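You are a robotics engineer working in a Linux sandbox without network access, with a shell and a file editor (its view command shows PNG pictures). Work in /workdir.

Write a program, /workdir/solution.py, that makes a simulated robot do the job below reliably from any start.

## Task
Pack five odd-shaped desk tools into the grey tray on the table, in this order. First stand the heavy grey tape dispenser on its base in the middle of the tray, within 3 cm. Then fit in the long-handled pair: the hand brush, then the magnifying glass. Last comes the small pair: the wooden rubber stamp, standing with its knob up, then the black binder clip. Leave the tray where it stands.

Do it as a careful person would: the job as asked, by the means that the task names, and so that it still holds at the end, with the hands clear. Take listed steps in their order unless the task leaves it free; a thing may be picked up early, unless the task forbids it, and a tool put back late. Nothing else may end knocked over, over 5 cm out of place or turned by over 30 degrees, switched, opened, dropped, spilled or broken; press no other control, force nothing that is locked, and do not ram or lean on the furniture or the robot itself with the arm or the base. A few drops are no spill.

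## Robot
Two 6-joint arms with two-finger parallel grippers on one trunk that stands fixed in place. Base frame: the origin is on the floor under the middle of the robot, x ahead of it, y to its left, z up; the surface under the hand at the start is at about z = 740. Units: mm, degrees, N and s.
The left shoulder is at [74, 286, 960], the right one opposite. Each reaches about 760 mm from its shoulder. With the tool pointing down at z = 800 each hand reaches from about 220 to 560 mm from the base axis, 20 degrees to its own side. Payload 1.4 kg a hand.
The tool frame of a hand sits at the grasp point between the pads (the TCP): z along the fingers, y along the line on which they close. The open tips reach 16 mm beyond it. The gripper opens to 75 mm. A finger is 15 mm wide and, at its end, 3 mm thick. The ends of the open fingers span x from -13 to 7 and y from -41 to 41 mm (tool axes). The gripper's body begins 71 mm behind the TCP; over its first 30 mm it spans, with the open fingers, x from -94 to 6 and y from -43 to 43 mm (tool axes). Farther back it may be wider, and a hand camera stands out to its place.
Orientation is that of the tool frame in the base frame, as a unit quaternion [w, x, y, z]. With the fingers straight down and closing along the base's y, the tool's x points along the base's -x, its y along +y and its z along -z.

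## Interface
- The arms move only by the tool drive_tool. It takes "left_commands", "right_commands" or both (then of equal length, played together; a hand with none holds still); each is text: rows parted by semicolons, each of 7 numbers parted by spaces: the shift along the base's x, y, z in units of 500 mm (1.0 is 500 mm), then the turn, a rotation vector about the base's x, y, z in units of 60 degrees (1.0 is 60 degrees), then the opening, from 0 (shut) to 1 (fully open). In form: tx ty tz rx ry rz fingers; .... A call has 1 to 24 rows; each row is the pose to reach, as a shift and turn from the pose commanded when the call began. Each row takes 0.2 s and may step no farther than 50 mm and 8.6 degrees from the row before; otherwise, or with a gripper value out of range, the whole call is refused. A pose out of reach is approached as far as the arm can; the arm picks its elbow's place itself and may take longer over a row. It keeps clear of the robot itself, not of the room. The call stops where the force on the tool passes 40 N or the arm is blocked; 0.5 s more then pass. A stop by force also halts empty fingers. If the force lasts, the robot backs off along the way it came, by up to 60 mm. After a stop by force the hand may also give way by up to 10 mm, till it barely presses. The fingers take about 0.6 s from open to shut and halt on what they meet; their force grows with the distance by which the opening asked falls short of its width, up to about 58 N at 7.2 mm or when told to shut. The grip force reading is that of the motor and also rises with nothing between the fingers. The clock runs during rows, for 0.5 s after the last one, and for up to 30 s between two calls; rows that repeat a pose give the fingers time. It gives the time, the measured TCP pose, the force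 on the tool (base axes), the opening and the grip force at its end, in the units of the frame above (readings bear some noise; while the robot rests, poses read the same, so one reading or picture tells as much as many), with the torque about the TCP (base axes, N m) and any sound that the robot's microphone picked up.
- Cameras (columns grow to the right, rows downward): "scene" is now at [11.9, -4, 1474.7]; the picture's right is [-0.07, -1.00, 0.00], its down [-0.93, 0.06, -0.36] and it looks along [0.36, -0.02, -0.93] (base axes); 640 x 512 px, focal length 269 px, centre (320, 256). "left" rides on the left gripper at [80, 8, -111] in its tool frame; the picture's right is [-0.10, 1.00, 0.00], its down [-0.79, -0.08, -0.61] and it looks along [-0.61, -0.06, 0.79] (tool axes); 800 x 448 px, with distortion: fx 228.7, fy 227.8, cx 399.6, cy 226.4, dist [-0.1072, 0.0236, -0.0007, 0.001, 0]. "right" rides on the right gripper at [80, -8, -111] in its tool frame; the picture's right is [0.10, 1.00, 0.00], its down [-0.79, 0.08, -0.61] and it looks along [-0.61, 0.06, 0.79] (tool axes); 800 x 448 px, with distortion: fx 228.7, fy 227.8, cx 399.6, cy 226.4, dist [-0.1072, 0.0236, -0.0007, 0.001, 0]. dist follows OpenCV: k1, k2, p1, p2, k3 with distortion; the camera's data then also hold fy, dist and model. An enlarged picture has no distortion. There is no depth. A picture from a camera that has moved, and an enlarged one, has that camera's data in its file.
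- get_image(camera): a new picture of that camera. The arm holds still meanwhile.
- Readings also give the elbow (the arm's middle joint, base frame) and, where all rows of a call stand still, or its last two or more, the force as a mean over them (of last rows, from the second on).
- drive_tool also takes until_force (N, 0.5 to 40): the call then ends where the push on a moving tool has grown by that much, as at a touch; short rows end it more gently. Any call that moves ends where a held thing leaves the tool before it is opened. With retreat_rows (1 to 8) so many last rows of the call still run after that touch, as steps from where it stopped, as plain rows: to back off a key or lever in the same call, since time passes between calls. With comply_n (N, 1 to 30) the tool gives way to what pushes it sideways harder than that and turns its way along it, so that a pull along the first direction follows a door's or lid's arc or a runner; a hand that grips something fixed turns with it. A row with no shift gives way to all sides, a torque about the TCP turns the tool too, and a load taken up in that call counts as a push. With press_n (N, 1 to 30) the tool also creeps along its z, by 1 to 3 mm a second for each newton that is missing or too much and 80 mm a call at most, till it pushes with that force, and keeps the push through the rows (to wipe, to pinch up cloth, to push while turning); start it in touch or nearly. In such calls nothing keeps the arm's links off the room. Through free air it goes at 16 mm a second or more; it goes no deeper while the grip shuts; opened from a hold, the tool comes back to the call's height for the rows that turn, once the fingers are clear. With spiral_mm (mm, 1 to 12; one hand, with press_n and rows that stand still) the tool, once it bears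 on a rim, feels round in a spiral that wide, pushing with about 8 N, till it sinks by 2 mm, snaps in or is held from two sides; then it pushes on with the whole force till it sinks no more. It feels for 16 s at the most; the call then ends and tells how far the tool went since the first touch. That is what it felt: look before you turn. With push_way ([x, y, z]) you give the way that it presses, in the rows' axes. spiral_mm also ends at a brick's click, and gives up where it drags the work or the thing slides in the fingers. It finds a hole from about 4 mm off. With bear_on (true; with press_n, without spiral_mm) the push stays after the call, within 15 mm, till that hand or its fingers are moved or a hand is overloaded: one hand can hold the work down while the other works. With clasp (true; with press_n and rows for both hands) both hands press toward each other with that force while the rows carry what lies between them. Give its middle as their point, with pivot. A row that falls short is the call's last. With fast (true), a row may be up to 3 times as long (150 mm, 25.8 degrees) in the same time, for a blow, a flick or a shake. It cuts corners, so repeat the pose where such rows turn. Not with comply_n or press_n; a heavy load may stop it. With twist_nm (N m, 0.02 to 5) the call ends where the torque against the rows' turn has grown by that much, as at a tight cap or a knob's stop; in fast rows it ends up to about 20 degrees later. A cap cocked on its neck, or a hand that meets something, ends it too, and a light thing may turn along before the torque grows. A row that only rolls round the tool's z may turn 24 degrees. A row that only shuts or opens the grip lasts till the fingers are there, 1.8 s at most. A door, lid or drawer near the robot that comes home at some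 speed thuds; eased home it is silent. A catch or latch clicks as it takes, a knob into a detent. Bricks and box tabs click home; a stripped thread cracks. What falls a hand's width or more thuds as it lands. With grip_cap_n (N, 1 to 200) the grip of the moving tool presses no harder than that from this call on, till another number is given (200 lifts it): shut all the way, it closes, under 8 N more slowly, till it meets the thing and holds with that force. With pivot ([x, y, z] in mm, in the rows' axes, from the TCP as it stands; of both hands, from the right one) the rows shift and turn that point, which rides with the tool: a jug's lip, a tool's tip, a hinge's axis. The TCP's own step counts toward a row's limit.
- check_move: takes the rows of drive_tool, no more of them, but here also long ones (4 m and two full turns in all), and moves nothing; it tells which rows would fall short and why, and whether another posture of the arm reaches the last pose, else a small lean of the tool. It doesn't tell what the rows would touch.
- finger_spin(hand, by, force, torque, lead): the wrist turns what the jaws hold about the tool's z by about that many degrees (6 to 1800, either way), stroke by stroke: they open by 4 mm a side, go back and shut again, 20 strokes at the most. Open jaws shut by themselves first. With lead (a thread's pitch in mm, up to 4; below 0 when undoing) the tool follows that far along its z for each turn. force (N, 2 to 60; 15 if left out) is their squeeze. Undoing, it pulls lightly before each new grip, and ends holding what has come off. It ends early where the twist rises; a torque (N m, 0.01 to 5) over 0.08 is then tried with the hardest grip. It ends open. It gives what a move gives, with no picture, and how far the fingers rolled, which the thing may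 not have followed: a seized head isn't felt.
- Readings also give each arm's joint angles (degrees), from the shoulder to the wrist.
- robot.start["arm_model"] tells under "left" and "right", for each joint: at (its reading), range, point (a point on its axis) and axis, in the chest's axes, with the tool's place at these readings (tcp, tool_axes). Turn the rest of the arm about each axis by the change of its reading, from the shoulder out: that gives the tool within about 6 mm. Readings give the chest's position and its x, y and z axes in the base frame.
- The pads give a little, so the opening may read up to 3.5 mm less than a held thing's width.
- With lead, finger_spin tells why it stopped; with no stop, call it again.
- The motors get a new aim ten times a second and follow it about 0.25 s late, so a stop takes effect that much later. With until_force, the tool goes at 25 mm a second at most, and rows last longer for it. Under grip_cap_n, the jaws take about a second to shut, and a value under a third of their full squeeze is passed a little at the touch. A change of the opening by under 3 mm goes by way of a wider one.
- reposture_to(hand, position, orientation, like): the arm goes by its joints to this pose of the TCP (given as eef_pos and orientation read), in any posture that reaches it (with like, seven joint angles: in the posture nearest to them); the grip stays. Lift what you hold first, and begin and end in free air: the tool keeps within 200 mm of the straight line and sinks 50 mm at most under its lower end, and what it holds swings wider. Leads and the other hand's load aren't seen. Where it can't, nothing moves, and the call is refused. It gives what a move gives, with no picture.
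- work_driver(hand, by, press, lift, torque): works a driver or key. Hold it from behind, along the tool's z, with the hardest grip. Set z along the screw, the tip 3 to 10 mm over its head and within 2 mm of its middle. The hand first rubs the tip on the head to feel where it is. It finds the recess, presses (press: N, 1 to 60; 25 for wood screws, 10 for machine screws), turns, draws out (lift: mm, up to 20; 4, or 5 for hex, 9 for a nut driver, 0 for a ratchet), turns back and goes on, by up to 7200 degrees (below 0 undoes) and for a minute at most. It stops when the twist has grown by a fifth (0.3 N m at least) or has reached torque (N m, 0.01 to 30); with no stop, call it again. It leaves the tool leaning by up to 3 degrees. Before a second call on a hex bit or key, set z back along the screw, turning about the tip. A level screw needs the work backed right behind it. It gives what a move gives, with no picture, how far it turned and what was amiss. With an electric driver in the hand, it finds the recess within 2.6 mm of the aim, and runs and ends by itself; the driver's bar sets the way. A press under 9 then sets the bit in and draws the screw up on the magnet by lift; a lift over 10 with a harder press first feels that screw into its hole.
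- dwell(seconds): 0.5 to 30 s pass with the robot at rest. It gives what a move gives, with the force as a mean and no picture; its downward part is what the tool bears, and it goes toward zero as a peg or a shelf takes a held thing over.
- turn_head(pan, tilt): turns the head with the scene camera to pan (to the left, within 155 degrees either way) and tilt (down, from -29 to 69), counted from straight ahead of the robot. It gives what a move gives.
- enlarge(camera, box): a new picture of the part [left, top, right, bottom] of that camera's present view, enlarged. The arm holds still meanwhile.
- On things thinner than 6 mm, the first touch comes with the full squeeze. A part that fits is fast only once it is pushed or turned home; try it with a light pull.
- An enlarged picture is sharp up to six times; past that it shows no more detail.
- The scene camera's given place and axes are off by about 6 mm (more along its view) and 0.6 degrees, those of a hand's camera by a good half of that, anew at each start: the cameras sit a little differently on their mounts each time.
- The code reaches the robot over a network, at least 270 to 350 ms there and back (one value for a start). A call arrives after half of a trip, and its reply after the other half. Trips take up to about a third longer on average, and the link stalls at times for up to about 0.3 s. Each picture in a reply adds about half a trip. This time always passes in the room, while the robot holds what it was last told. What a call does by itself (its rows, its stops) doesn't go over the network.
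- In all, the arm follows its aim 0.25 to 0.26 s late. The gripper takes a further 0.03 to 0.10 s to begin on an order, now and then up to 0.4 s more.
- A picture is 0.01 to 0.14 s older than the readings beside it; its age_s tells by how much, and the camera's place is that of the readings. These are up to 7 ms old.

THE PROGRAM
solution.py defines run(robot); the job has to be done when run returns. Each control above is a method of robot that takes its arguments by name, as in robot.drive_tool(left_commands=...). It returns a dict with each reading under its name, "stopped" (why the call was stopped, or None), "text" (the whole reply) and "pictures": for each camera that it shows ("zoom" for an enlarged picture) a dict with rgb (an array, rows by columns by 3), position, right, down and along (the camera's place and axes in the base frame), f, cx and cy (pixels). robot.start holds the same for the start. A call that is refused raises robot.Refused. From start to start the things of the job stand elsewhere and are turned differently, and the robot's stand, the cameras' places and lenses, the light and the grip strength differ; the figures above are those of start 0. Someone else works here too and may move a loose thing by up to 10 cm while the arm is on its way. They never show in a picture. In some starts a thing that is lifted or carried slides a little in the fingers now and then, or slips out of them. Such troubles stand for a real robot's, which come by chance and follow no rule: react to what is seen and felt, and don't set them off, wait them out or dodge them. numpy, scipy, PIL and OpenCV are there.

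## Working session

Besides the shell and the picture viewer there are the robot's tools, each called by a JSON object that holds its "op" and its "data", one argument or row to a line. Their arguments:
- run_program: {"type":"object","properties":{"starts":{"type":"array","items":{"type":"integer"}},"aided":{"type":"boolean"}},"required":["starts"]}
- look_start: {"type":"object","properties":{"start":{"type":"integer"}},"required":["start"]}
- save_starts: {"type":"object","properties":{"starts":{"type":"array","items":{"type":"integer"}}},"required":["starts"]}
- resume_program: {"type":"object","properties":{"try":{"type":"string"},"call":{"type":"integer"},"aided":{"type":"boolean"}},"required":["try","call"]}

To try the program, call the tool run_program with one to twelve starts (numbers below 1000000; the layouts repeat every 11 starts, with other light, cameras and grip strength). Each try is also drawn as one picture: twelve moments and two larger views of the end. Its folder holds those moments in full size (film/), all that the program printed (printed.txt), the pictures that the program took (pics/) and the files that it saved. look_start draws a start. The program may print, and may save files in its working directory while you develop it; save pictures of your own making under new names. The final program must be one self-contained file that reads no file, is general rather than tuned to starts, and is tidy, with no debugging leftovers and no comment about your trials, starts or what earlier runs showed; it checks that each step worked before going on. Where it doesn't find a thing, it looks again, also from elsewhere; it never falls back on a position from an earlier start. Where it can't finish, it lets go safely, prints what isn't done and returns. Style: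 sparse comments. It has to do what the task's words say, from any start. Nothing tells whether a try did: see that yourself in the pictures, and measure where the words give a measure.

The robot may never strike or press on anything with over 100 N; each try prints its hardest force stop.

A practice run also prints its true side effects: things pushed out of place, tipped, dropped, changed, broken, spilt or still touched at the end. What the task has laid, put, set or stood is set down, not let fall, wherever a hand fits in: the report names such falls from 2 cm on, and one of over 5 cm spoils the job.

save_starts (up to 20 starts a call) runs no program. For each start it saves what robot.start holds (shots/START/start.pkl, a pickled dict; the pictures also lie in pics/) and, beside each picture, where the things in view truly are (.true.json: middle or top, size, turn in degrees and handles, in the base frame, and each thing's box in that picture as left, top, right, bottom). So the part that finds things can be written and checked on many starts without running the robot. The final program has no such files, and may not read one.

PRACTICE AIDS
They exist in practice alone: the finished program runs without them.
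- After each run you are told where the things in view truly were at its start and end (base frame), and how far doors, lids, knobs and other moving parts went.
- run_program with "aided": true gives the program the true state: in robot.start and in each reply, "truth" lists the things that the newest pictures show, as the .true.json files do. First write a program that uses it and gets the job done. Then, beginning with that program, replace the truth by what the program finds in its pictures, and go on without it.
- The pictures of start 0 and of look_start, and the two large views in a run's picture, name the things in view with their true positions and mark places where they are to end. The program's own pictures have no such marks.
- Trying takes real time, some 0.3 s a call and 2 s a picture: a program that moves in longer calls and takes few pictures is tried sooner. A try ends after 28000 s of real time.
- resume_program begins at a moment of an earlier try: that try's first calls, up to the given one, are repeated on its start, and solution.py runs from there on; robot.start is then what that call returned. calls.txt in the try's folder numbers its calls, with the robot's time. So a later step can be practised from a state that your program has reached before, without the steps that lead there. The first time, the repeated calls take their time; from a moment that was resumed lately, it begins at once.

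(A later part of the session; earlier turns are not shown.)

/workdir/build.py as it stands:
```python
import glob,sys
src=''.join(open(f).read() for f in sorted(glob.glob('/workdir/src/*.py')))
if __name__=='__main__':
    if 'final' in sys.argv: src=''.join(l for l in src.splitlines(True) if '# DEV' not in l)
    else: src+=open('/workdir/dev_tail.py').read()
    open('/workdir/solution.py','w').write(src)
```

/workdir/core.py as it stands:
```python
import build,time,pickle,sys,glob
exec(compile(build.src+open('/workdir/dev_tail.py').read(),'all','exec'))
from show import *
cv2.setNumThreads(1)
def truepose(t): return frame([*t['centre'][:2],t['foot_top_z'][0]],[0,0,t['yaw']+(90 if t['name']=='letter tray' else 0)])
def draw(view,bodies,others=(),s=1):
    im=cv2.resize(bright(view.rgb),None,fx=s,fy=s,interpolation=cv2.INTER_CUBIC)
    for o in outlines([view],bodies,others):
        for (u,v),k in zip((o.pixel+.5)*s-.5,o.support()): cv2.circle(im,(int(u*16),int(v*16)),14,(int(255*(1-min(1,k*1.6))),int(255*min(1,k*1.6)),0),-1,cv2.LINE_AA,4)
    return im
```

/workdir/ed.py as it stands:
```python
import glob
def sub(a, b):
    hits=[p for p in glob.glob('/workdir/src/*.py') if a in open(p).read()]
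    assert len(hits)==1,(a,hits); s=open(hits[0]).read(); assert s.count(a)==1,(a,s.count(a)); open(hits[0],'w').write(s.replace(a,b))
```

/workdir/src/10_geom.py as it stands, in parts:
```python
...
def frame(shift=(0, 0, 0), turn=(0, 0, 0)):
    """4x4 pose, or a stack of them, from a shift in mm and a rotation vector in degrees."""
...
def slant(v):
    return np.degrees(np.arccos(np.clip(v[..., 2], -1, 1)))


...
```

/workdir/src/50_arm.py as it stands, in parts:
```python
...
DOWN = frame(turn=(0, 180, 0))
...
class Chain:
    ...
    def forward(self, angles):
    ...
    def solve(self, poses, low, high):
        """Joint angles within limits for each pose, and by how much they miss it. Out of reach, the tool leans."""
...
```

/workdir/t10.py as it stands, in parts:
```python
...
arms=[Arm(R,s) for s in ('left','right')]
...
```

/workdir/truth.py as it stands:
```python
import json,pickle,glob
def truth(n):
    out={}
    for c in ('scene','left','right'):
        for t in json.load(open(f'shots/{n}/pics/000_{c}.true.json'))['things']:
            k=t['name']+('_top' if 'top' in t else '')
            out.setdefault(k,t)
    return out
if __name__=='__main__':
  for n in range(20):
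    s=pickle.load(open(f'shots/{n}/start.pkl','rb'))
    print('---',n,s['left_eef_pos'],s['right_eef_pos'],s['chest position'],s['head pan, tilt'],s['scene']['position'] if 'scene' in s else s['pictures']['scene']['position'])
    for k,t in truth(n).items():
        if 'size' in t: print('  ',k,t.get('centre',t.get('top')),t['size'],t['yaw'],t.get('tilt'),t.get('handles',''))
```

```bash
cd /workdir; export OMP_NUM_THREADS=1 OPENBLAS_NUM_THREADS=1; cat > k2.py <<'E'
from t10 import *
a=arms[0]; c=a.chain; rng=np.random.default_rng(0)
q=rng.uniform([-70,-20,33,-60,40,-110],[80,85,160,74,140,110],(3000,6)); P=c.forward(q)[0]
ok=(P[:,2,3]>745)&(P[:,2,3]<1000)&(P[:,0,3]>180)&(slant(-P[:,:3,2])<62); q,P=q[ok],P[ok]
t0=time.time(); s,m=c.solve(P,*c.easy); print(len(q),'unsolved',(m>1).mean(),'other',(np.abs(s-q).max(1)>1).mean(),time.time()-t0)
print(q[m>1][:10]); print(s[m>1][:10])
for x in (450,500,550,600,650,700,750):
  for z in (780,860,940):
    p=frame((x,200,z))@DOWN; s,m=c.solve(p[None],*c.easy); f=c.forward(s)[0][0]; print(x,z,s[0],m,f[:3,3]-p[:3,3],round(slant(-f[:3,2])))
print(c.solve(a.park[None],*c.easy))
E
python k2.py; python mock.py 0 0 2>&1 | tail -14
```

```text
589 unsolved 0.0 other 0.0 0.06361174583435059
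[]
[]
450 780 [12.9 49.1 81.2 49.7 90.  13. ] [0.] [-0.  0.  0.] 0
450 860 [12.9 42.6 73.4 63.9 90.  13. ] [0.] [0. 0. 0.] 0
450 940 [12.9 38.1 62.4 77.  89.9 13. ] [2.4] [-0.3  0.1 -0.3] 2
500 780 [11.6 61.1 58.2 60.7 90.  11.7] [0.] [-0.  0. -0.] 0
500 860 [11.6 57.2 47.2 75.6 90.  11.7] [0.] [-0.  0. -0.] 0
500 940 [11.6 45.8 49.  77.  89.8 11.8] [8.3] [-1.   0.2 -1. ] 8
550 780 [10.8 74.4 30.  77.  91.6 15.3] [24.] [-21.6   3.9   8.4] 2
550 860 [10.5 65.8 30.  77.  90.  10.9] [7.5] [-2.   0.4 -0.4] 7
550 940 [10.5 54.4 33.7 77.  89.8 10.9] [15.2] [-2.3  0.4 -1.7] 15
600 780 [10.9 72.8 30.  77.  99.8 39. ] [68.2] [-57.7   7.7  19.5] 10
600 860 [ 9.8 64.7 30.  77.  93.5 23.2] [50.] [-46.1   7.1   7.9] 9
600 940 [ 9.4 56.3 30.  77.  91.4 18.7] [44.] [-39.1   6.2  -0.3] 17
650 780 [ 12.9  72.1  30.   77.  112.2  74. ] [108.1] [-82.5   8.1  24.4] 22
650 860 [ 10.2  64.2  30.   77.  103.1  58.2] [93.7] [-77.1   8.3  12. ] 16
650 940 [ 8.8 56.3 30.  77.  97.6 50.4] [88.2] [-74.6   8.5   0.7] 18
700 780 [ 8.4 77.8 30.  35.5 90.9  9.5] [37.9] [-9.2  1.3 -0.6] 37
700 860 [ 12.2  64.3  30.   77.  113.1  88.8] [133.4] [-104.2    9.4   14.5] 25
700 940 [  9.7  56.7  30.   77.  105.4  83. ] [128.7] [-101.9    9.2    1.1] 22
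750 780 [ 8.4 80.7 30.  20.7 93.   9.8] [50.9] [-14.5   1.8   0.2] 49
750 860 [ 14.7  65.1  30.   77.  122.9 110.7] [172.7] [-137.4   12.    17.4] 34
750 940 [ 11.7  57.4  30.   77.  113.1 105.9] [168.3] [-134.7   11.6    1.4] 28
(array([[-50.1,   3.4, 105.7,  70.9,  90. , -50.1]]), array([0.]))
-- 0
   plan tape dispenser right (c0.4 p[ 431.  -404.7  765.6] yaw-90 lean10 roll0 open75 tilt0) 
   mock: let go tape dispenser from 0.0
   plan hand brush left (c1.0 p[410.5 145.  797.6] yaw0 lean10 roll0 open50 tilt0) 
   mock: let go hand brush from 0.0
   plan magnifying glass left (c0.4 p[462.9 280.9 758. ] yaw71 lean10 roll0 open42 tilt0) 
   mock: let go magnifying glass from 0.0
   plan rubber stamp right (c0.9 p[ 336.8 -395.3  802.1] yaw-66 lean20 roll0 open57 tilt0) 
   mock: let go rubber stamp from 0.0
   plan binder clip right (c7.2 p[ 311.6 -217.   758. ] yaw18 lean10 roll0 open32 tilt0) 
   mock: let go binder clip from 0.0
All five tools are packed.
calls 125 cpu 17
```

```bash
cd /workdir; export OMP_NUM_THREADS=1 OPENBLAS_NUM_THREADS=1; python - <<'E'
from ed import sub
sub('''                jacobian[(angles <= low) & (step < 0) | (angles >= high) & (step > 0)] = 0
''','''                stuck = (angles <= low) & (step < 0) | (angles >= high) & (step > 0)
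                jacobian[stuck & (np.cumsum(stuck, 1) == 1)] = 0
''')
E
python k2.py; python build.py
```

```text
589 unsolved 0.0 other 0.0 0.050121307373046875
[]
[]
450 780 [12.9 49.1 81.2 49.7 90.  13. ] [0.] [-0.  0.  0.] 0
450 860 [12.9 42.6 73.4 63.9 90.  13. ] [0.] [0. 0. 0.] 0
450 940 [12.9 38.1 62.4 77.  89.9 13. ] [2.4] [-0.3  0.1 -0.3] 2
500 780 [11.6 61.1 58.2 60.7 90.  11.7] [0.] [-0.  0. -0.] 0
500 860 [11.6 57.2 47.2 75.6 90.  11.7] [0.] [-0.  0. -0.] 0
500 940 [11.6 45.8 49.  77.  89.8 11.8] [8.3] [-1.   0.2 -1. ] 8
550 780 [10.6 75.  30.  71.4 90.  10.7] [3.7] [-0.8  0.2 -0.1] 4
550 860 [10.5 65.8 30.  76.9 89.9 10.8] [7.5] [-1.7  0.3 -0.5] 7
550 940 [10.5 54.4 33.7 77.  89.8 10.9] [15.2] [-2.3  0.4 -1.7] 15
600 780 [ 9.7 75.  30.  60.5 90.  10.1] [15.] [-3.3  0.6 -0.4] 15
600 860 [ 9.6 66.1 30.  65.8 89.9 10.2] [18.6] [-4.1  0.7 -1.2] 18
600 940 [ 9.6 57.3 30.  68.3 89.8 10.5] [25.1] [-5.2  0.9 -2.4] 24
650 780 [ 8.9 75.9 30.  48.6 90.1  9.7] [26.2] [-5.9  0.9 -0.7] 25
650 860 [ 8.9 67.3 30.  53.9 90.   9.8] [29.5] [-6.5  1.  -1.7] 29
650 940 [ 8.8 59.1 30.  56.4 89.9 10. ] [35.4] [-7.4  1.1 -3.2] 34
700 780 [ 8.3 77.8 30.  35.5 90.2  9.2] [37.9] [-9.2  1.3 -0.7] 37
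700 860 [ 8.3 69.5 30.  41.  90.1  9.4] [40.7] [-9.3  1.4 -2.1] 39
700 940 [ 8.2 61.7 30.  43.5 90.   9.5] [46.] [-10.    1.5  -3.8] 45
750 780 [ 7.8 80.8 30.  20.5 90.6  8.9] [50.8] [-14.2   2.   -0.3] 49
750 860 [ 7.8 72.7 30.  26.4 90.4  9. ] [52.8] [-13.7   1.9  -2.3] 51
750 940 [ 7.7 65.3 30.  29.2 90.3  9.1] [57.5] [-14.1   1.9  -4.3] 56
(array([[-50.1,   3.4, 105.7,  70.9,  90. , -50.1]]), array([0.]))
```

{"op": "run_program", "data": {
  "starts": [67,68,69,70,71,72,73,74,75,76,77],
  "aided": true
}}

```text
start 67: the program ran to its end; ended at 367 s after 226 calls; force stops 0; side effects: none; picture: runs/021_start67/film.png
truly, at the start (base frame, mm): tape dispenser middle [515.0, -421.0, 776.0], turned -90.0 degrees; letter tray top [460.0, -33.0, 744.0], turned -90.0 degrees; hand brush middle [438.0, 124.0, 779.0], turned 0.0 degrees; magnifying glass middle [457.0, 347.0, 749.0], turned -31.0 degrees; rubber stamp middle [527.0, -297.0, 779.0], turned -60.0 degrees; binder clip middle [462.0, -203.0, 748.0], turned -143.0 degrees; letter tray middle [460.0, -33.0, 772.0], turned -90.0 degrees; left box latch middle [734.0, -163.0, 876.0], turned to 120.0 degrees (shut 0.0, open 120.0); pink notebook cover middle [704.0, 87.0, 785.0], turned to -0.0 degrees (shut 0.0, open 185.0); pink notebook middle [704.0, 89.0, 771.0], turned 4.0 degrees; storage box middle [734.0, -348.0, 822.0], turned -90.0 degrees; lilac notebook cover middle [750.0, -101.0, 778.0], turned to -0.0 degrees (shut 0.0, open 185.0)
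truly, at the end (base frame, mm): tape dispenser middle [472.0, -45.0, 780.0], turned -12.0 degrees; letter tray top [460.0, -33.0, 744.0], turned -90.0 degrees; hand brush middle [460.0, 35.0, 783.0], turned -10.0 degrees; magnifying glass middle [339.0, -57.0, 753.0], turned -75.0 degrees; rubber stamp middle [369.0, -7.0, 783.0], turned -75.0 degrees; binder clip middle [482.0, -115.0, 752.0], turned -90.0 degrees
truly, parts that move: left box latch turns from 0 (shut) to 120 (open) degrees: 120 at the start, 120 to 120 on the way, 120 at the end; pink notebook cover turns from 0 (shut) to 185 (open) degrees: -0 at the start, -0 to -0 on the way, -0 at the end; lilac notebook cover turns from 0 (shut) to 185 (open) degrees: -0 at the start, -0 to -0 on the way, -0 at the end; right box latch turns from 0 (shut) to 120 (open) degrees: 120 at the start, 120 to 120 on the way, 120 at the end; four-sticker case lid turns from 0 (shut) to 175 (open) degrees: -0 at the start, -0 to -0 on the way, -0 at the end; flowered notebook cover turns from 0 (shut) to 185 (open) degrees: -0 at the start, -0 to -0 on the way, -0 at the end; three-sticker case catch turns from 0 (shut) to 80 (open) degrees: -0 at the start, -0 to -0 on the way, -0 at the end
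the fingers don't get down round the tape dispenser
the tape dispenser isn't where it was
All five tools are packed.

start 68: the program ran to its end; ended at 344 s after 215 calls; force stops 0; side effects: none; picture: runs/021_start68/film.png
truly, at the start (base frame, mm): tape dispenser middle [419.0, -373.0, 776.0], turned -90.0 degrees; letter tray top [366.0, 13.0, 744.0], turned -89.0 degrees; hand brush middle [338.0, 195.0, 779.0], turned 0.0 degrees; magnifying glass middle [342.0, 314.0, 749.0], turned 156.0 degrees; rubber stamp middle [338.0, -274.0, 779.0], turned -144.0 degrees; binder clip middle [300.0, -180.0, 748.0], turned -49.0 degrees; letter tray middle [366.0, 13.0, 772.0], turned -89.0 degrees; left box latch middle [634.0, -113.0, 876.0], turned to 120.0 degrees (shut 0.0, open 120.0); pink notebook cover middle [604.0, 137.0, 785.0], turned to -0.0 degrees (shut 0.0, open 185.0); pink notebook middle [604.0, 139.0, 771.0], turned 4.0 degrees; storage box middle [634.0, -298.0, 822.0], turned -90.0 degrees; lilac notebook cover middle [650.0, -51.0, 778.0], turned to -0.0 degrees (shut 0.0, open 185.0); lilac notebook middle [652.0, -50.0, 764.0], turned -111.0 degrees; right box latch middle [634.0, -483.0, 876.0], turned to 120.0 degrees (shut 0.0, open 120.0)
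truly, at the end (base frame, mm): tape dispenser middle [375.0, 1.0, 780.0], turned -12.0 degrees; letter tray top [366.0, 13.0, 744.0], turned -89.0 degrees; hand brush middle [371.0, 79.0, 783.0], turned -5.0 degrees; magnifying glass middle [313.0, -61.0, 753.0], turned 176.0 degrees; rubber stamp middle [481.0, -51.0, 783.0], turned -118.0 degrees; binder clip middle [240.0, 35.0, 752.0], turned 14.0 degrees; right box latch middle [634.0, -483.0, 876.0], turned to 120.0 degrees (shut 0.0, open 120.0)
truly, parts that move: left box latch turns from 0 (shut) to 120 (open) degrees: 120 at the start, 120 to 120 on the way, 120 at the end; pink notebook cover turns from 0 (shut) to 185 (open) degrees: -0 at the start, -0 to -0 on the way, -0 at the end; lilac notebook cover turns from 0 (shut) to 185 (open) degrees: -0 at the start, -0 to -0 on the way, -0 at the end; right box latch turns from 0 (shut) to 120 (open) degrees: 120 at the start, 120 to 120 on the way, 120 at the end; four-sticker case lid turns from 0 (shut) to 175 (open) degrees: -0 at the start, -0 to -0 on the way, -0 at the end; flowered notebook cover turns from 0 (shut) to 185 (open) degrees: -0 at the start, -0 to -0 on the way, -0 at the end; white notebook cover turns from 0 (shut) to 185 (open) degrees: -0 at the start, -0 to -0 on the way, -0 at the end
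All five tools are packed.

start 69: the program ran to its end; ended at 308 s after 203 calls; force stops 0; side effects: none; picture: runs/021_start69/film.png
truly, at the start (base frame, mm): tape dispenser middle [442.0, -325.0, 776.0], turned -90.0 degrees; letter tray top [410.0, 17.0, 744.0], turned -90.0 degrees; hand brush middle [388.0, 195.0, 779.0], turned 0.0 degrees; magnifying glass middle [406.0, 420.0, 749.0], turned 19.0 degrees; rubber stamp middle [324.0, -313.0, 779.0], turned -130.0 degrees; binder clip middle [417.0, -166.0, 748.0], turned -127.0 degrees; letter tray middle [410.0, 17.0, 772.0], turned -90.0 degrees; left box latch middle [684.0, -113.0, 876.0], turned to 120.0 degrees (shut 0.0, open 120.0); pink notebook cover middle [654.0, 137.0, 785.0], turned to -0.0 degrees (shut 0.0, open 185.0); pink notebook middle [654.0, 139.0, 771.0], turned 4.0 degrees; storage box middle [684.0, -298.0, 822.0], turned -90.0 degrees; lilac notebook cover middle [700.0, -51.0, 778.0], turned to -0.0 degrees (shut 0.0, open 185.0)
truly, at the end (base frame, mm): tape dispenser middle [425.0, 4.0, 780.0], turned -12.0 degrees; letter tray top [410.0, 17.0, 744.0], turned -90.0 degrees; hand brush middle [414.0, 85.0, 783.0], turned -6.0 degrees; magnifying glass middle [295.0, -7.0, 753.0], turned -69.0 degrees; rubber stamp middle [523.0, -48.0, 783.0], turned -121.0 degrees; binder clip middle [410.0, -64.0, 752.0], turned -90.0 degrees
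truly, parts that move: left box latch turns from 0 (shut) to 120 (open) degrees: 120 at the start, 120 to 120 on the way, 120 at the end; pink notebook cover turns from 0 (shut) to 185 (open) degrees: -0 at the start, -0 to -0 on the way, -0 at the end; lilac notebook cover turns from 0 (shut) to 185 (open) degrees: -0 at the start, -0 to -0 on the way, -0 at the end; right box latch turns from 0 (shut) to 120 (open) degrees: 120 at the start, 120 to 120 on the way, 120 at the end; four-sticker case lid turns from 0 (shut) to 175 (open) degrees: -0 at the start, -0 to -0 on the way, -0 at the end; flowered notebook cover turns from 0 (shut) to 185 (open) degrees: -0 at the start, -0 to -0 on the way, -0 at the end; white notebook cover turns from 0 (shut) to 185 (open) degrees: -0 at the start, -0 to -0 on the way, -0 at the end; three-sticker case catch turns from 0 (shut) to 80 (open) degrees: -0 at the start, -0 to -0 on the way, -0 at the end
All five tools are packed.

start 70: the program ran to its end; ended at 329 s after 211 calls; force stops 0; side effects: none; picture: runs/021_start70/film.png
truly, at the start (base frame, mm): tape dispenser middle [516.0, -362.0, 776.0], turned -90.0 degrees; letter tray top [410.0, 17.0, 744.0], turned -90.0 degrees; hand brush middle [388.0, 195.0, 779.0], turned 0.0 degrees; magnifying glass middle [466.0, 372.0, 749.0], turned 153.0 degrees; rubber stamp middle [348.0, -391.0, 779.0], turned 38.0 degrees; binder clip middle [400.0, -166.0, 748.0], turned 112.0 degrees; letter tray middle [410.0, 17.0, 772.0], turned -90.0 degrees; pink notebook cover middle [654.0, 137.0, 785.0], turned to -0.0 degrees (shut 0.0, open 185.0); pink notebook middle [654.0, 139.0, 771.0], turned 4.0 degrees; right box latch middle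 [684.0, -483.0, 876.0], turned to 120.0 degrees (shut 0.0, open 120.0)
truly, at the end (base frame, mm): tape dispenser middle [422.0, 5.0, 780.0], turned -12.0 degrees; letter tray top [410.0, 17.0, 744.0], turned -90.0 degrees; hand brush middle [414.0, 85.0, 783.0], turned -5.0 degrees; magnifying glass middle [356.0, -55.0, 753.0], turned 175.0 degrees; rubber stamp middle [523.0, -46.0, 783.0], turned 76.0 degrees; binder clip middle [295.0, 26.0, 752.0], turned -120.0 degrees
truly, parts that move: pink notebook cover turns from 0 (shut) to 185 (open) degrees: -0 at the start, -0 to -0 on the way, -0 at the end; right box latch turns from 0 (shut) to 120 (open) degrees: 120 at the start, 120 to 120 on the way, 120 at the end; left box latch turns from 0 (shut) to 120 (open) degrees: 120 at the start, 120 to 120 on the way, 120 at the end; lilac notebook cover turns from 0 (shut) to 185 (open) degrees: -0 at the start, -0 to -0 on the way, -0 at the end; four-sticker case lid turns from 0 (shut) to 175 (open) degrees: -0 at the start, -0 to -0 on the way, -0 at the end; flowered notebook cover turns from 0 (shut) to 185 (open) degrees: -0 at the start, -0 to -0 on the way, -0 at the end; white notebook cover turns from 0 (shut) to 185 (open) degrees: -0 at the start, -0 to -0 on the way, -0 at the end; three-sticker case catch turns from 0 (shut) to 80 (open) degrees: -0 at the start, -0 to -0 on the way, -0 at the end
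All five tools are packed.

start 71: the program ran to its end; ended at 322 s after 199 calls; force stops 0; side effects: none; picture: runs/021_start71/film.png
truly, at the start (base frame, mm): tape dispenser middle [469.0, -364.0, 776.0], turned -90.0 degrees; letter tray top [360.0, 17.0, 744.0], turned -90.0 degrees; hand brush middle [339.0, 178.0, 779.0], turned -1.0 degrees; magnifying glass middle [368.0, 429.0, 749.0], turned 3.0 degrees; rubber stamp middle [311.0, -333.0, 779.0], turned -154.0 degrees; binder clip middle [386.0, -212.0, 748.0], turned -11.0 degrees; letter tray middle [360.0, 17.0, 772.0], turned -90.0 degrees; pink notebook cover middle [604.0, 137.0, 785.0], turned to -0.0 degrees (shut 0.0, open 185.0); pink notebook middle [604.0, 139.0, 771.0], turned 4.0 degrees; right box latch middle [634.0, -483.0, 876.0], turned to 120.0 degrees (shut 0.0, open 120.0); left box latch middle [634.0, -113.0, 876.0], turned to 120.0 degrees (shut 0.0, open 120.0); lilac notebook cover middle [650.0, -51.0, 778.0], turned to -0.0 degrees (shut 0.0, open 185.0); lilac notebook middle [652.0, -50.0, 764.0], turned -111.0 degrees
truly, at the end (base frame, mm): tape dispenser middle [372.0, 5.0, 780.0], turned -12.0 degrees; letter tray top [360.0, 17.0, 744.0], turned -90.0 degrees; hand brush middle [363.0, 87.0, 783.0], turned -9.0 degrees; magnifying glass middle [239.0, -1.0, 753.0], turned -75.0 degrees; rubber stamp middle [480.0, -44.0, 783.0], turned -119.0 degrees; binder clip middle [340.0, -65.0, 752.0], turned 0.0 degrees; right box latch middle [634.0, -483.0, 876.0], turned to 120.0 degrees (shut 0.0, open 120.0)
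truly, parts that move: pink notebook cover turns from 0 (shut) to 185 (open) degrees: -0 at the start, -0 to -0 on the way, -0 at the end; right box latch turns from 0 (shut) to 120 (open) degrees: 120 at the start, 120 to 120 on the way, 120 at the end; left box latch turns from 0 (shut) to 120 (open) degrees: 120 at the start, 120 to 120 on the way, 120 at the end; lilac notebook cover turns from 0 (shut) to 185 (open) degrees: -0 at the start, -0 to -0 on the way, -0 at the end; four-sticker case lid turns from 0 (shut) to 175 (open) degrees: -0 at the start, -0 to -0 on the way, -0 at the end; flowered notebook cover turns from 0 (shut) to 185 (open) degrees: -0 at the start, -0 to -0 on the way, -0 at the end; three-sticker case catch turns from 0 (shut) to 80 (open) degrees: -0 at the start, -0 to -0 on the way, -0 at the end
All five tools are packed.

start 72: the program ran to its end; ended at 323 s after 202 calls; force stops 0; side effects: none; picture: runs/021_start72/film.png
truly, at the start (base frame, mm): tape dispenser middle [507.0, -272.0, 776.0], turned -90.0 degrees; letter tray top [410.0, 17.0, 744.0], turned -90.0 degrees; hand brush middle [389.0, 197.0, 779.0], turned 9.0 degrees; magnifying glass middle [561.0, 343.0, 749.0], turned -163.0 degrees; rubber stamp middle [356.0, -340.0, 779.0], turned 36.0 degrees; binder clip middle [452.0, -154.0, 748.0], turned 49.0 degrees; letter tray middle [410.0, 17.0, 772.0], turned -90.0 degrees; pink notebook cover middle [654.0, 137.0, 785.0], turned to -0.0 degrees (shut 0.0, open 185.0); pink notebook middle [654.0, 139.0, 771.0], turned 4.0 degrees; right box latch middle [684.0, -483.0, 876.0], turned to 120.0 degrees (shut 0.0, open 120.0)
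truly, at the end (base frame, mm): tape dispenser middle [424.0, 6.0, 780.0], turned -12.0 degrees; letter tray top [410.0, 17.0, 744.0], turned -90.0 degrees; hand brush middle [412.0, 84.0, 783.0], turned -5.0 degrees; magnifying glass middle [357.0, -58.0, 753.0], turned 170.0 degrees; rubber stamp middle [523.0, -53.0, 783.0], turned 76.0 degrees; binder clip middle [286.0, 48.0, 752.0], turned 29.0 degrees
truly, parts that move: pink notebook cover turns from 0 (shut) to 185 (open) degrees: -0 at the start, -0 to -0 on the way, -0 at the end; right box latch turns from 0 (shut) to 120 (open) degrees: 120 at the start, 120 to 120 on the way, 120 at the end; left box latch turns from 0 (shut) to 120 (open) degrees: 120 at the start, 120 to 120 on the way, 120 at the end; lilac notebook cover turns from 0 (shut) to 185 (open) degrees: -0 at the start, -0 to -0 on the way, -0 at the end; four-sticker case lid turns from 0 (shut) to 175 (open) degrees: -0 at the start, -0 to -0 on the way, -0 at the end; white notebook cover turns from 0 (shut) to 185 (open) degrees: -0 at the start, -0 to -0 on the way, -0 at the end; flowered notebook cover turns from 0 (shut) to 185 (open) degrees: -0 at the start, -0 to -0 on the way, -0 at the end; three-sticker case catch turns from 0 (shut) to 80 (open) degrees: -0 at the start, -0 to -0 on the way, -0 at the end
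All five tools are packed.

start 73: the program ran to its end; ended at 333 s after 212 calls; force stops 0; side effects: none; picture: runs/021_start73/film.png
truly, at the start (base frame, mm): tape dispenser middle [506.0, -257.0, 776.0], turned -90.0 degrees; letter tray top [460.0, -33.0, 744.0], turned -90.0 degrees; hand brush middle [438.0, 145.0, 779.0], turned 0.0 degrees; magnifying glass middle [576.0, 317.0, 749.0], turned 121.0 degrees; rubber stamp middle [444.0, -385.0, 779.0], turned 106.0 degrees; binder clip middle [427.0, -224.0, 748.0], turned -123.0 degrees; letter tray middle [460.0, -33.0, 772.0], turned -90.0 degrees; pink notebook cover middle [704.0, 87.0, 785.0], turned to -0.0 degrees (shut 0.0, open 185.0); pink notebook middle [704.0, 89.0, 771.0], turned 4.0 degrees
truly, at the end (base frame, mm): tape dispenser middle [473.0, -43.0, 780.0], turned -12.0 degrees; letter tray top [460.0, -33.0, 744.0], turned -90.0 degrees; hand brush middle [448.0, 35.0, 783.0], turned -15.0 degrees; magnifying glass middle [337.0, -59.0, 753.0], turned 76.0 degrees; rubber stamp middle [481.0, -118.0, 783.0], turned 179.0 degrees; binder clip middle [383.0, -106.0, 752.0], turned -30.0 degrees
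truly, parts that move: pink notebook cover turns from 0 (shut) to 185 (open) degrees: -0 at the start, -0 to -0 on the way, -0 at the end; left box latch turns from 0 (shut) to 120 (open) degrees: 120 at the start, 120 to 120 on the way, 120 at the end; lilac notebook cover turns from 0 (shut) to 185 (open) degrees: -0 at the start, -0 to -0 on the way, -0 at the end; right box latch turns from 0 (shut) to 120 (open) degrees: 120 at the start, 120 to 120 on the way, 120 at the end; four-sticker case lid turns from 0 (shut) to 175 (open) degrees: -0 at the start, -0 to -0 on the way, -0 at the end; flowered notebook cover turns from 0 (shut) to 185 (open) degrees: -0 at the start, -0 to -0 on the way, -0 at the end; three-sticker case catch turns from 0 (shut) to 80 (open) degrees: -0 at the start, -0 to -0 on the way, -0 at the end
All five tools are packed.

start 74: the program ran to its end; ended at 318 s after 201 calls; force stops 0; side effects: none; picture: runs/021_start74/film.png
truly, at the start (base frame, mm): tape dispenser middle [441.0, -243.0, 776.0], turned -90.0 degrees; letter tray top [410.0, 17.0, 744.0], turned -90.0 degrees; hand brush middle [390.0, 197.0, 779.0], turned -3.0 degrees; magnifying glass middle [451.0, 363.0, 749.0], turned 24.0 degrees; rubber stamp middle [355.0, -185.0, 779.0], turned 84.0 degrees; binder clip middle [332.0, -276.0, 748.0], turned -2.0 degrees; letter tray middle [410.0, 17.0, 772.0], turned -90.0 degrees; pink notebook cover middle [654.0, 137.0, 785.0], turned to -0.0 degrees (shut 0.0, open 185.0); pink notebook middle [654.0, 139.0, 771.0], turned 4.0 degrees
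truly, at the end (base frame, mm): tape dispenser middle [424.0, 6.0, 780.0], turned 169.0 degrees; letter tray top [410.0, 17.0, 744.0], turned -90.0 degrees; hand brush middle [413.0, 85.0, 783.0], turned -6.0 degrees; magnifying glass middle [294.0, -6.0, 753.0], turned -70.0 degrees; rubber stamp middle [321.0, 38.0, 783.0], turned 105.0 degrees; binder clip middle [395.0, -59.0, 752.0], turned 0.0 degrees
truly, parts that move: pink notebook cover turns from 0 (shut) to 185 (open) degrees: -0 at the start, -0 to -0 on the way, -0 at the end; left box latch turns from 0 (shut) to 120 (open) degrees: 120 at the start, 120 to 120 on the way, 120 at the end; lilac notebook cover turns from 0 (shut) to 185 (open) degrees: -0 at the start, -0 to -0 on the way, -0 at the end; right box latch turns from 0 (shut) to 120 (open) degrees: 120 at the start, 120 to 120 on the way, 120 at the end; four-sticker case lid turns from 0 (shut) to 175 (open) degrees: -0 at the start, -0 to -0 on the way, -0 at the end; flowered notebook cover turns from 0 (shut) to 185 (open) degrees: -0 at the start, -0 to -0 on the way, -0 at the end; three-sticker case catch turns from 0 (shut) to 80 (open) degrees: -0 at the start, -0 to -0 on the way, -0 at the end
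All five tools are packed.

start 75: the program ran to its end; ended at 359 s after 225 calls; force stops 0; side effects: none; picture: runs/021_start75/film.png
truly, at the start (base frame, mm): tape dispenser middle [460.0, -322.0, 776.0], turned -90.0 degrees; letter tray top [410.0, -33.0, 744.0], turned -90.0 degrees; hand brush middle [394.0, 122.0, 779.0], turned -2.0 degrees; magnifying glass middle [344.0, 319.0, 749.0], turned -103.0 degrees; rubber stamp middle [322.0, -360.0, 779.0], turned -70.0 degrees; binder clip middle [386.0, -217.0, 748.0], turned -166.0 degrees; letter tray middle [410.0, -33.0, 772.0], turned -90.0 degrees; left box latch middle [684.0, -163.0, 876.0], turned to 120.0 degrees (shut 0.0, open 120.0); storage box middle [684.0, -348.0, 822.0], turned -90.0 degrees; pink notebook cover middle [654.0, 87.0, 785.0], turned to -0.0 degrees (shut 0.0, open 185.0); pink notebook middle [654.0, 89.0, 771.0], turned 4.0 degrees; lilac notebook cover middle [700.0, -101.0, 778.0], turned to -0.0 degrees (shut 0.0, open 185.0)
truly, at the end (base frame, mm): tape dispenser middle [420.0, -46.0, 780.0], turned -13.0 degrees; letter tray top [410.0, -32.0, 744.0], turned -90.0 degrees; hand brush middle [409.0, 36.0, 783.0], turned -11.0 degrees; magnifying glass middle [356.0, -106.0, 753.0], turned 170.0 degrees; rubber stamp middle [522.0, -102.0, 783.0], turned 45.0 degrees; binder clip middle [288.0, -11.0, 752.0], turned -15.0 degrees
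truly, parts that move: left box latch turns from 0 (shut) to 120 (open) degrees: 120 at the start, 120 to 120 on the way, 120 at the end; pink notebook cover turns from 0 (shut) to 185 (open) degrees: -0 at the start, -0 to -0 on the way, -0 at the end; lilac notebook cover turns from 0 (shut) to 185 (open) degrees: -0 at the start, -0 to -0 on the way, -0 at the end; right box latch turns from 0 (shut) to 120 (open) degrees: 120 at the start, 120 to 120 on the way, 120 at the end; four-sticker case lid turns from 0 (shut) to 175 (open) degrees: -0 at the start, -0 to -0 on the way, -0 at the end; flowered notebook cover turns from 0 (shut) to 185 (open) degrees: -0 at the start, -0 to -0 on the way, -0 at the end; white notebook cover turns from 0 (shut) to 185 (open) degrees: -0 at the start, -0 to -0 on the way, -0 at the end; three-sticker case catch turns from 0 (shut) to 80 (open) degrees: -0 at the start, -0 to -0 on the way, -0 at the end
the right hand didn't finish its move (right hand out of reach, approached as far as the arm can)
All five tools are packed.

start 76: the program ran to its end; ended at 340 s after 218 calls; force stops 0; side effects: none; picture: runs/021_start76/film.png
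truly, at the start (base frame, mm): tape dispenser middle [552.0, -267.0, 776.0], turned -90.0 degrees; letter tray top [460.0, -33.0, 744.0], turned -90.0 degrees; hand brush middle [438.0, 145.0, 779.0], turned 0.0 degrees; magnifying glass middle [554.0, 304.0, 749.0], turned 43.0 degrees; rubber stamp middle [478.0, -255.0, 779.0], turned -95.0 degrees; binder clip middle [373.0, -298.0, 748.0], turned -176.0 degrees; letter tray middle [460.0, -33.0, 772.0], turned -90.0 degrees
truly, at the end (base frame, mm): tape dispenser middle [473.0, -44.0, 780.0], turned -12.0 degrees; letter tray top [460.0, -33.0, 744.0], turned -90.0 degrees; hand brush middle [464.0, 38.0, 783.0], turned -5.0 degrees; magnifying glass middle [338.0, -56.0, 753.0], turned -76.0 degrees; rubber stamp middle [373.0, -16.0, 783.0], turned -89.0 degrees; binder clip middle [440.0, -114.0, 752.0], turned -1.0 degrees
truly, parts that move: left box latch turns from 0 (shut) to 120 (open) degrees: 120 at the start, 120 to 120 on the way, 120 at the end; lilac notebook cover turns from 0 (shut) to 185 (open) degrees: -0 at the start, -0 to -0 on the way, -0 at the end; right box latch turns from 0 (shut) to 120 (open) degrees: 120 at the start, 120 to 120 on the way, 120 at the end; four-sticker case lid turns from 0 (shut) to 175 (open) degrees: -0 at the start, -0 to -0 on the way, -0 at the end; pink notebook cover turns from 0 (shut) to 185 (open) degrees: -0 at the start, -0 to -0 on the way, -0 at the end; flowered notebook cover turns from 0 (shut) to 185 (open) degrees: -0 at the start, -0 to -0 on the way, -0 at the end; three-sticker case catch turns from 0 (shut) to 80 (open) degrees: -0 at the start, -0 to -0 on the way, -0 at the end
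All five tools are packed.

start 77: the program ran to its end; ended at 442 s after 267 calls; force stops 0; side effects: none; picture: runs/021_start77/film.png
truly, at the start (base frame, mm): tape dispenser middle [431.0, -403.0, 776.0], turned -90.0 degrees; letter tray top [410.0, -33.0, 744.0], turned -90.0 degrees; hand brush middle [388.0, 145.0, 779.0], turned 0.0 degrees; magnifying glass middle [466.0, 290.0, 749.0], turned 71.0 degrees; rubber stamp middle [338.0, -398.0, 779.0], turned -66.0 degrees; binder clip middle [327.0, -212.0, 748.0], turned 108.0 degrees; letter tray middle [410.0, -33.0, 772.0], turned -90.0 degrees; left box latch middle [684.0, -163.0, 876.0], turned to 120.0 degrees (shut 0.0, open 120.0); storage box middle [684.0, -348.0, 822.0], turned -90.0 degrees; pink notebook cover middle [654.0, 87.0, 785.0], turned to -0.0 degrees (shut 0.0, open 185.0); pink notebook middle [654.0, 89.0, 771.0], turned 4.0 degrees; lilac notebook cover middle [700.0, -101.0, 778.0], turned to -0.0 degrees (shut 0.0, open 185.0)
truly, at the end (base frame, mm): tape dispenser middle [447.0, -468.0, 776.0], turned -92.0 degrees; letter tray top [410.0, -33.0, 744.0], turned -90.0 degrees; hand brush middle [410.0, 33.0, 783.0], turned -10.0 degrees; magnifying glass middle [368.0, -56.0, 753.0], turned -9.0 degrees; rubber stamp middle [308.0, -106.0, 783.0], turned -15.0 degrees; binder clip middle [506.0, -97.0, 752.0], turned 105.0 degrees
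truly, parts that move: left box latch turns from 0 (shut) to 120 (open) degrees: 120 at the start, 120 to 120 on the way, 120 at the end; pink notebook cover turns from 0 (shut) to 185 (open) degrees: -0 at the start, -0 to -0 on the way, -0 at the end; lilac notebook cover turns from 0 (shut) to 185 (open) degrees: -0 at the start, -0 to -0 on the way, -0 at the end; right box latch turns from 0 (shut) to 120 (open) degrees: 120 at the start, 120 to 120 on the way, 120 at the end; four-sticker case lid turns from 0 (shut) to 175 (open) degrees: -0 at the start, -0 to -0 on the way, -0 at the end; flowered notebook cover turns from 0 (shut) to 185 (open) degrees: -0 at the start, -0 to -0 on the way, -0 at the end
the right hand's camera doesn't show what was expected
the right hand's camera doesn't show what was expected
the right hand's camera doesn't show what was expected
the right hand's camera doesn't show what was expected
no place was found for the tape dispenser as it is held
the tape dispenser isn't where it was
the tape dispenser isn't where it was
the tape dispenser isn't where it was
the tape dispenser isn't where it was
the tape dispenser isn't where it was
the tape dispenser isn't where it was
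the tape dispenser isn't where it was
Not done: tape dispenser
```

```bash
cd /workdir; grep -v " route \| option \| unmoved \| settled " runs/021_start77/log.txt | head -90 | cut -c1-220; ls runs/021_start77 | head -60 | tr '\n' ' '
```

```text
[1 4s] move l [200.1 520.  960. ] left [ 1.1 -2.2  3. ] [ 0.  -0.5 -0.2] sag [ 0.3 -0.6 -0.1  0.4 -0.4  0. ]
[2 6s] move r [ 199.9 -520.   960. ] left [2.1 0.2 1.9] [ 0.5 -0.5 -0.2] sag [-0.   0.3 -0.8  0.6 -0.6  0.2]
[6 8s] tray 0.38
[6 8s] crate 0.39 [ 684.7 -353.5  740.3] 89.56
[7 8s] find tape dispenser 0.83 [  20.4 -370.3   -0.1] yaw -90 tilt 0 | true [  21. -370.   36.] yaw -90 tilt 0
[8 8s] find hand brush 0.55 [-21.7 177.8  -0. ] yaw 0 tilt 0 | true [-22. 178.  39.] yaw 0 tilt 0
[9 8s] find magnifying glass 0.92 [ 56.  321.7   0.5] yaw 71 tilt 0 | true [ 56. 323.   9.] yaw 71 tilt 0
[10 8s] find rubber stamp 0.90 [ -72.5 -365.6    0. ] yaw 114 tilt 0 | true [ -72. -365.   39.] yaw -66 tilt 0
[11 8s] find binder clip 0.82 [ -82.7 -179.7    0. ] yaw 108 tilt 0 | true [ -83. -179.    8.] yaw 108 tilt 0
[12 8s] mount left [ 0.1  2.3 -1.  -0.1 -0.  -0.1] 0.67
[13 8s] observe left [-10.7   3.4   2.8   2.4   1.1  -0.1] 0.29 ta:0.28/1080 ha:0.29/710 ma:0.61/175 ru:0.41/63 bi:0.19/158
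[14 8s] mount right [-1.1 -4.6  1.2  0.1  0.   0. ] 0.68
[15 8s] observe right [-1.5  4.6 -1.5 -1.1  3.5 -1.9] 0.33 ta:0.33/612 ha:0.42/818 ma:0.38/440 ru:0.25/152 bi:0.24/237
[17 8s] plan tape dispenser right (c0.5 p[ 436.  -407.7  765.4] yaw-89 lean10 roll-0 open75 tilt0) 
[18 52s] move r [ 436.  -407.7  865.4] left [ 0.9 -1.8  0.1] [-0.7 -0.3  0. ] sag [-0.   0.1 -0.4  0.1 -0.1 -0. ]
[19 52s] wide [-2.2 -3.9 -2.8 -0.1 -0.8 -0.6] 0.15 [ 10.1 -58.5  -3.1  -3.   -2.6  -4. ] 0.30
[19 52s] observe right [ 11.8 -55.8  -2.5  -3.   -2.3  -2.8] 0.30 ta:0.36/1089 ru:0.08/265
[20 55s] move r [ 434.7 -410.2  839.6] left [-2.8 -1.8  0.8] [0.1 0.8 0. ] sag [-0.1 -0.2  0.1 -0.1 -0.2 -0.1]
[21 55s] observe right [ 2.3 -5.9  3.6 -0.4 -0.6  0.4] 0.33 ta:0.41/916 ru:0.08/305
[22 57s] move r [ 431.2 -411.6  839.7] left [-2.  -0.9  2.6] [-0.2  0.7 -0.1] sag [ 0.1 -0.5  0.2  0.1 -0.1  0.2]
[23 59s] move r [ 431.2 -411.6  795.5] left [ 0.6 -1.7 -2.5] [-0.   0.9 -0.1] sag [-0.1  0.1 -0.2  0.1 -0.1  0.1]
[24 61s] move r [ 431.2 -411.6  777.5] left [0.5 0.2 0.2] [ 0.   1.  -0.1] sag [-0.1  0.4 -0.8  0.7 -0.2  0.3]
[25 62s] move r [ 431.2 -411.6  765.5] left [ 4.3 -0.9  3. ] [-0.4 -0.4  0.4] sag [ 0.  -0.2 -0.5 -0.4 -0.3 -0.1]
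[26 63s] move r [ 431.2 -411.6  765.5] left [-2.4 -1.4  1.3] [-0.2  1.1 -0.3] sag [-0.2 -0.5 -0.3 -0.  -0.1  0.1]
[26 63s] at grasp [1.6 2.4 1.1] [-1.1  0.2 -0.1]
[28 66s] grip 58.20 56.60
[30 70s] move r [ 431.2 -411.6  865.5] left [ 7.7 -5.5 18.2] [-1.  -2.  -0.1] sag [-0.  -1.8 -1.3  0.2 -0.3 -0.1]
[31 71s] move r [ 431.2 -411.6  865.5] left [ 1.8 -0.5 -0.1] [-0.2 -0.  -0.4] sag [-0.1 -2.2 -0.7 -0.9 -0.5  0.1]
[33 76s] move r [426.1 -48.2 868.3] left [ 1.4 -2.4 -0.8] [-1.5  0.6  0.1] sag [-0.2 -1.5 -1.5 -0.1  0.2  0. ]
[34 76s] held 0.48 310.96 [-3.5  0.3 -1.  -0.3 -5.2 -0.1] 0.45
[34 76s] observe right [-9.4  0.3  0.9 -2.8 -0.4 -2.5] 0.07 ha:0.12/580 ma:0.13/655 bi:0.02/156
[34 76s] trouble the right hand's camera doesn't show what was expected
[36 81s] move r [426.1 -48.2 868.3] left [ 0.1  2.1 -0.3] [-0.4  0.6  0.1] sag [-0.1 -1.5 -1.6 -0.2 -0.2 -0. ]
[37 81s] held 0.48 310.96 [-3.4  0.4 -1.4 -0.4 -5.3 -0.2] 0.44
[37 81s] observe right [ 0.6 10.8 -2.4  1.9  2.3 -0.6] 0.09 ha:0.30/600 ma:0.07/605 ru:0.10/129 bi:0.03/181
[37 81s] trouble the right hand's camera doesn't show what was expected
[39 85s] move r [426.1 -48.2 868.3] left [-0.6 -1.5  1.5] [-1.   0.6 -0. ] sag [-0.1 -1.8 -1.4  0.  -0.1 -0. ]
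[40 85s] held 0.48 310.96 [-3.4  0.3 -0.9 -0.3 -5.1 -0.2] 0.44
[40 85s] observe right [ 0.7 10.4  3.2  1.5  1.1 -1.6] 0.09 ha:0.30/600 ma:0.06/663 ru:0.00/64 bi:0.03/176
[40 85s] trouble the right hand's camera doesn't show what was expected
[42 89s] move r [426.1 -48.2 868.3] left [ 2.   1.7 -0.4] [-0.4 -0.3  0.2] sag [-0.1 -2.  -1.  -1.1 -0.1 -0.2]
[43 89s] held 0.47 310.96 [-3.4  0.3 -0.8 -0.3 -5.2 -0. ] 0.44
[43 89s] observe right [ 1.   7.8 -1.3  2.2  0.8 -1.9] 0.09 ha:0.28/615 ma:0.06/676 ru:0.10/134 bi:0.01/191
[43 89s] trouble the right hand's camera doesn't show what was expected
[43 89s] trouble no place was found for the tape dispenser as it is held
[44 95s] move r [ 433.6 -410.6  864.2] left [0.4 0.8 0.2] [0.2 1.1 0.1] sag [ 0.1 -1.6 -1.3 -0.6 -0.2 -0. ]
[45 96s] move r [ 433.2 -411.4  856. ] left [-2.3  0.4 -2.4] [-0.   1.1 -0.4] sag [ 0.  -1.6 -0.7 -0.8 -0.1  0.4]
[46 98s] move r [ 433.2 -411.4  848. ] left [1.6 0.8 0.2] [-0.   0.8  0.3] sag [ 0.2 -1.3 -1.2 -0.5 -0.2  0.3]
[47 99s] move r [ 433.2 -411.4  840. ] left [ 0.5 -0.8  1.4] [-0.2  0.6 -0.1] sag [ 0.1 -1.5 -1.4 -0.4 -0.1  0.4]
[48 100s] move r [ 433.2 -411.4  832. ] left [ 0.4 -0.7  1.5] [-0.3  0.2  0.2] sag [ 0.1 -1.9 -0.9 -1.  -0.2  0. ]
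[49 101s] move r [ 433.2 -411.4  824. ] left [-0.9  1.8 -0.8] [ 0.2  1.1 -0. ] sag [ 0.2 -1.9 -0.8 -0.7 -0.4  0.3]
[50 102s] move r [ 433.2 -411.4  816. ] left [ 0.  -0.8 -0.1] [-0.2  1.   0. ] sag [ 0.1 -1.7 -1.1 -0.5 -0.2  0.2]
[51 103s] move r [ 433.2 -411.4  808. ] left [-0.5 -0.9 -0.3] [-0.   0.8 -0. ] sag [-0.  -1.7 -1.1 -0.5 -0.3  0.1]
[52 104s] move r [ 433.2 -411.4  800. ] left [0.4 0.4 0. ] [-0.4  0.6  0.1] sag [ 0.1 -1.8 -0.9 -0.9 -0.1  0.2]
[53 105s] move r [ 433.2 -411.4  792. ] left [-0.5 -0.4 -1. ] [0.1 1.  0.3] sag [-0.  -1.5 -1.1 -0.7 -0.2 -0.1]
[54 106s] move r [ 433.2 -411.4  784. ] left [0.  0.6 0.4] [-0.1  0.9 -0.1] sag [ 0.1 -1.6 -1.1 -0.5 -0.2  0.2]
[55 108s] move r [ 433.2 -411.4  776. ] left [-0.2 -1.3  0.5] [-0.   0.8 -0. ] sag [-0.1 -1.6 -1.3 -0.3 -0.2  0. ]
[56 109s] move r [ 433.2 -411.4  768. ] left [0.5 0.4 0.6] [-0.3  0.6  0.1] sag [-0.  -1.8 -1.1 -0.6 -0.1  0.1]
[57 110s] move r [ 433.2 -411.4  760. ] left [-0.4 -1.2 -5.2] [-0.1  0.5 -0.1] sag [-0.2 -1.2 -0.6 -1.9 -0.2  0. ]
[58 111s] move r [ 433.2 -411.4  752. ] left [  0.2   0.9 -12.5] [-0.3  0.6  0.1] sag [-0.   0.2  0.3 -4.4 -0.1  0.2]
[61 117s] move r [ 433.4 -412.1  855.7] left [ 2.1 -0.6  1.5] [-0.   0.2  0.2] sag [-0.2 -0.1 -0.3  0.  -0.4 -0.3]
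[62 121s] move r [ 199.9 -520.   960. ] left [-0.4  0.5 -1.9] [ 0.1  1.1 -0.1] sag [ 0.1  0.2 -0.2 -0.   0.3  0.2]
[64 121s] tray 0.36
[65 121s] find tape dispenser 0.80 [  36.6 -435.2   -0.1] yaw -92 tilt 0 | true [  37. -435.   36.] yaw -92 tilt 0
[67 121s] plan tape dispenser right (c1.5 p[ 450.8 -461.2  765.5] yaw-92 lean10 roll-0 open75 tilt0) 
[68 130s] move r [ 450.8 -461.2  865.5] left [-0.7  0.2  2.7] [0.3 0.6 0.1] sag [-0.  -0.1 -0.2  0.3 -0.1 -0. ]
[69 130s] observe right [-2.4  6.2 -6.4 -0.5  0.9  0.2] 0.14 ta:0.15/989 ru:0.10/303
[69 130s] trouble the tape dispenser isn't where it was
[71 137s] move r [ 199.9 -520.   960. ] left [ 1.6 -1.4 -1.2] [ 0.4  0.5 -0.2] sag [-0.1  0.3 -0.2 -0.1 -0.   0.1]
[73 137s] tray 0.36
[75 137s] plan tape dispenser right (c1.5 p[ 450.8 -461.2  765.4] yaw-92 lean10 roll-0 open75 tilt0) 
[76 144s] move r [ 450.8 -461.2  865.4] left [-0.2  1.5  0.5] [0.1 0.6 0.2] sag [-0.   0.   0.1 -0.2 -0.1  0. ]
[77 144s] observe right [-2.2  5.  -5.7  0.2  0.6  0.2] 0.14 ta:0.16/986 ru:0.09/297
[77 144s] trouble the tape dispenser isn't where it was
[79 151s] move r [ 199.9 -520.   960. ] left [ 0.4 -0.9 -0.9] [ 0.3  0.8 -0.2] sag [-0.   0.3 -0.3  0.1  0.1  0. ]
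[81 151s] tray 0.36
[83 151s] plan tape dispenser right (c1.5 p[ 450.8 -461.2  765.3] yaw-92 lean10 roll-0 open75 tilt0) 
[84 158s] move r [ 450.8 -461.2  865.3] left [ 1.3 -1.   0.3] [-0.2  0.3  0. ] sag [-0.1  0.3 -0.3 -0.3  0.1 -0. ]
[85 158s] observe right [-2.4  4.8 -6.8 -0.3  0.5  0.3] 0.14 ta:0.15/987 ru:0.11/307
[85 158s] trouble the tape dispenser isn't where it was
[87 165s] move r [ 199.9 -520.   960. ] left [ 2.  -1.1 -0. ] [ 0.1  0.7 -0.3] sag [ 0.1  0.4 -0.3  0.   0.2  0.4]
[89 165s] tray 0.36
[91 165s] plan tape dispenser right (c1.5 p[ 450.9 -461.3  765.2] yaw-92 lean10 roll-0 open75 tilt0) 
[92 172s] move r [ 450.9 -461.3  865.2] left [ 0.8 -2.   3. ] [-0.1  0.5  0. ] sag [-0.   0.5 -1.1  0.6  0.2  0.2]
[93 172s] observe right [-2.9  4.5 -6.7 -0.4  0.2  0.1] 0.14 ta:0.15/978 ru:0.11/310
[93 172s] trouble the tape dispenser isn't where it was
[95 178s] move r [ 199.9 -520.   960. ] left [-0.  -1.6 -1.4] [ 0.2  0.5 -0.1] sag [-0.2  0.2 -0.1 -0.1  0.  -0.3]
[97 178s] tray 0.36
[99 178s] plan tape dispenser right (c1.5 p[ 450.9 -461.3  765.2] yaw-92 lean10 roll-0 open75 tilt0) 
[100 185s] move r [ 450.9 -461.3  865.2] left [1.7 2.  1.9] [-0.3  0.6 -0.3] sag [ 0.1  0.  -0.3  0.1  0.3  0.5]
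calls.pkl calls.txt film film.png i029.jpg i029.pkl i134.jpg i134.pkl i171.jpg i171.pkl i208.jpg i208.pkl i243.jpg i243.pkl log.txt o013.jpg o013.pkl o015.jpg o015.pkl o019.jpg o019.pkl o021.jpg o021.pkl o034.jpg o034.pkl o037.jpg o037.pkl o040.jpg o040.pkl o043.jpg o043.pkl o069.jpg o069.pkl o077.jpg o077.pkl o085.jpg o085.pkl o093.jpg o093.pkl o101.jpg o101.pkl o109.jpg o109.pkl o117.jpg o117.pkl o125.jpg o125.pkl o127.jpg o127.pkl o138.jpg o138.pkl o144.jpg o144.pkl o155.jpg o155.pkl o163.jpg o163.pkl o165.jpg o165.pkl o175.jpg 
```

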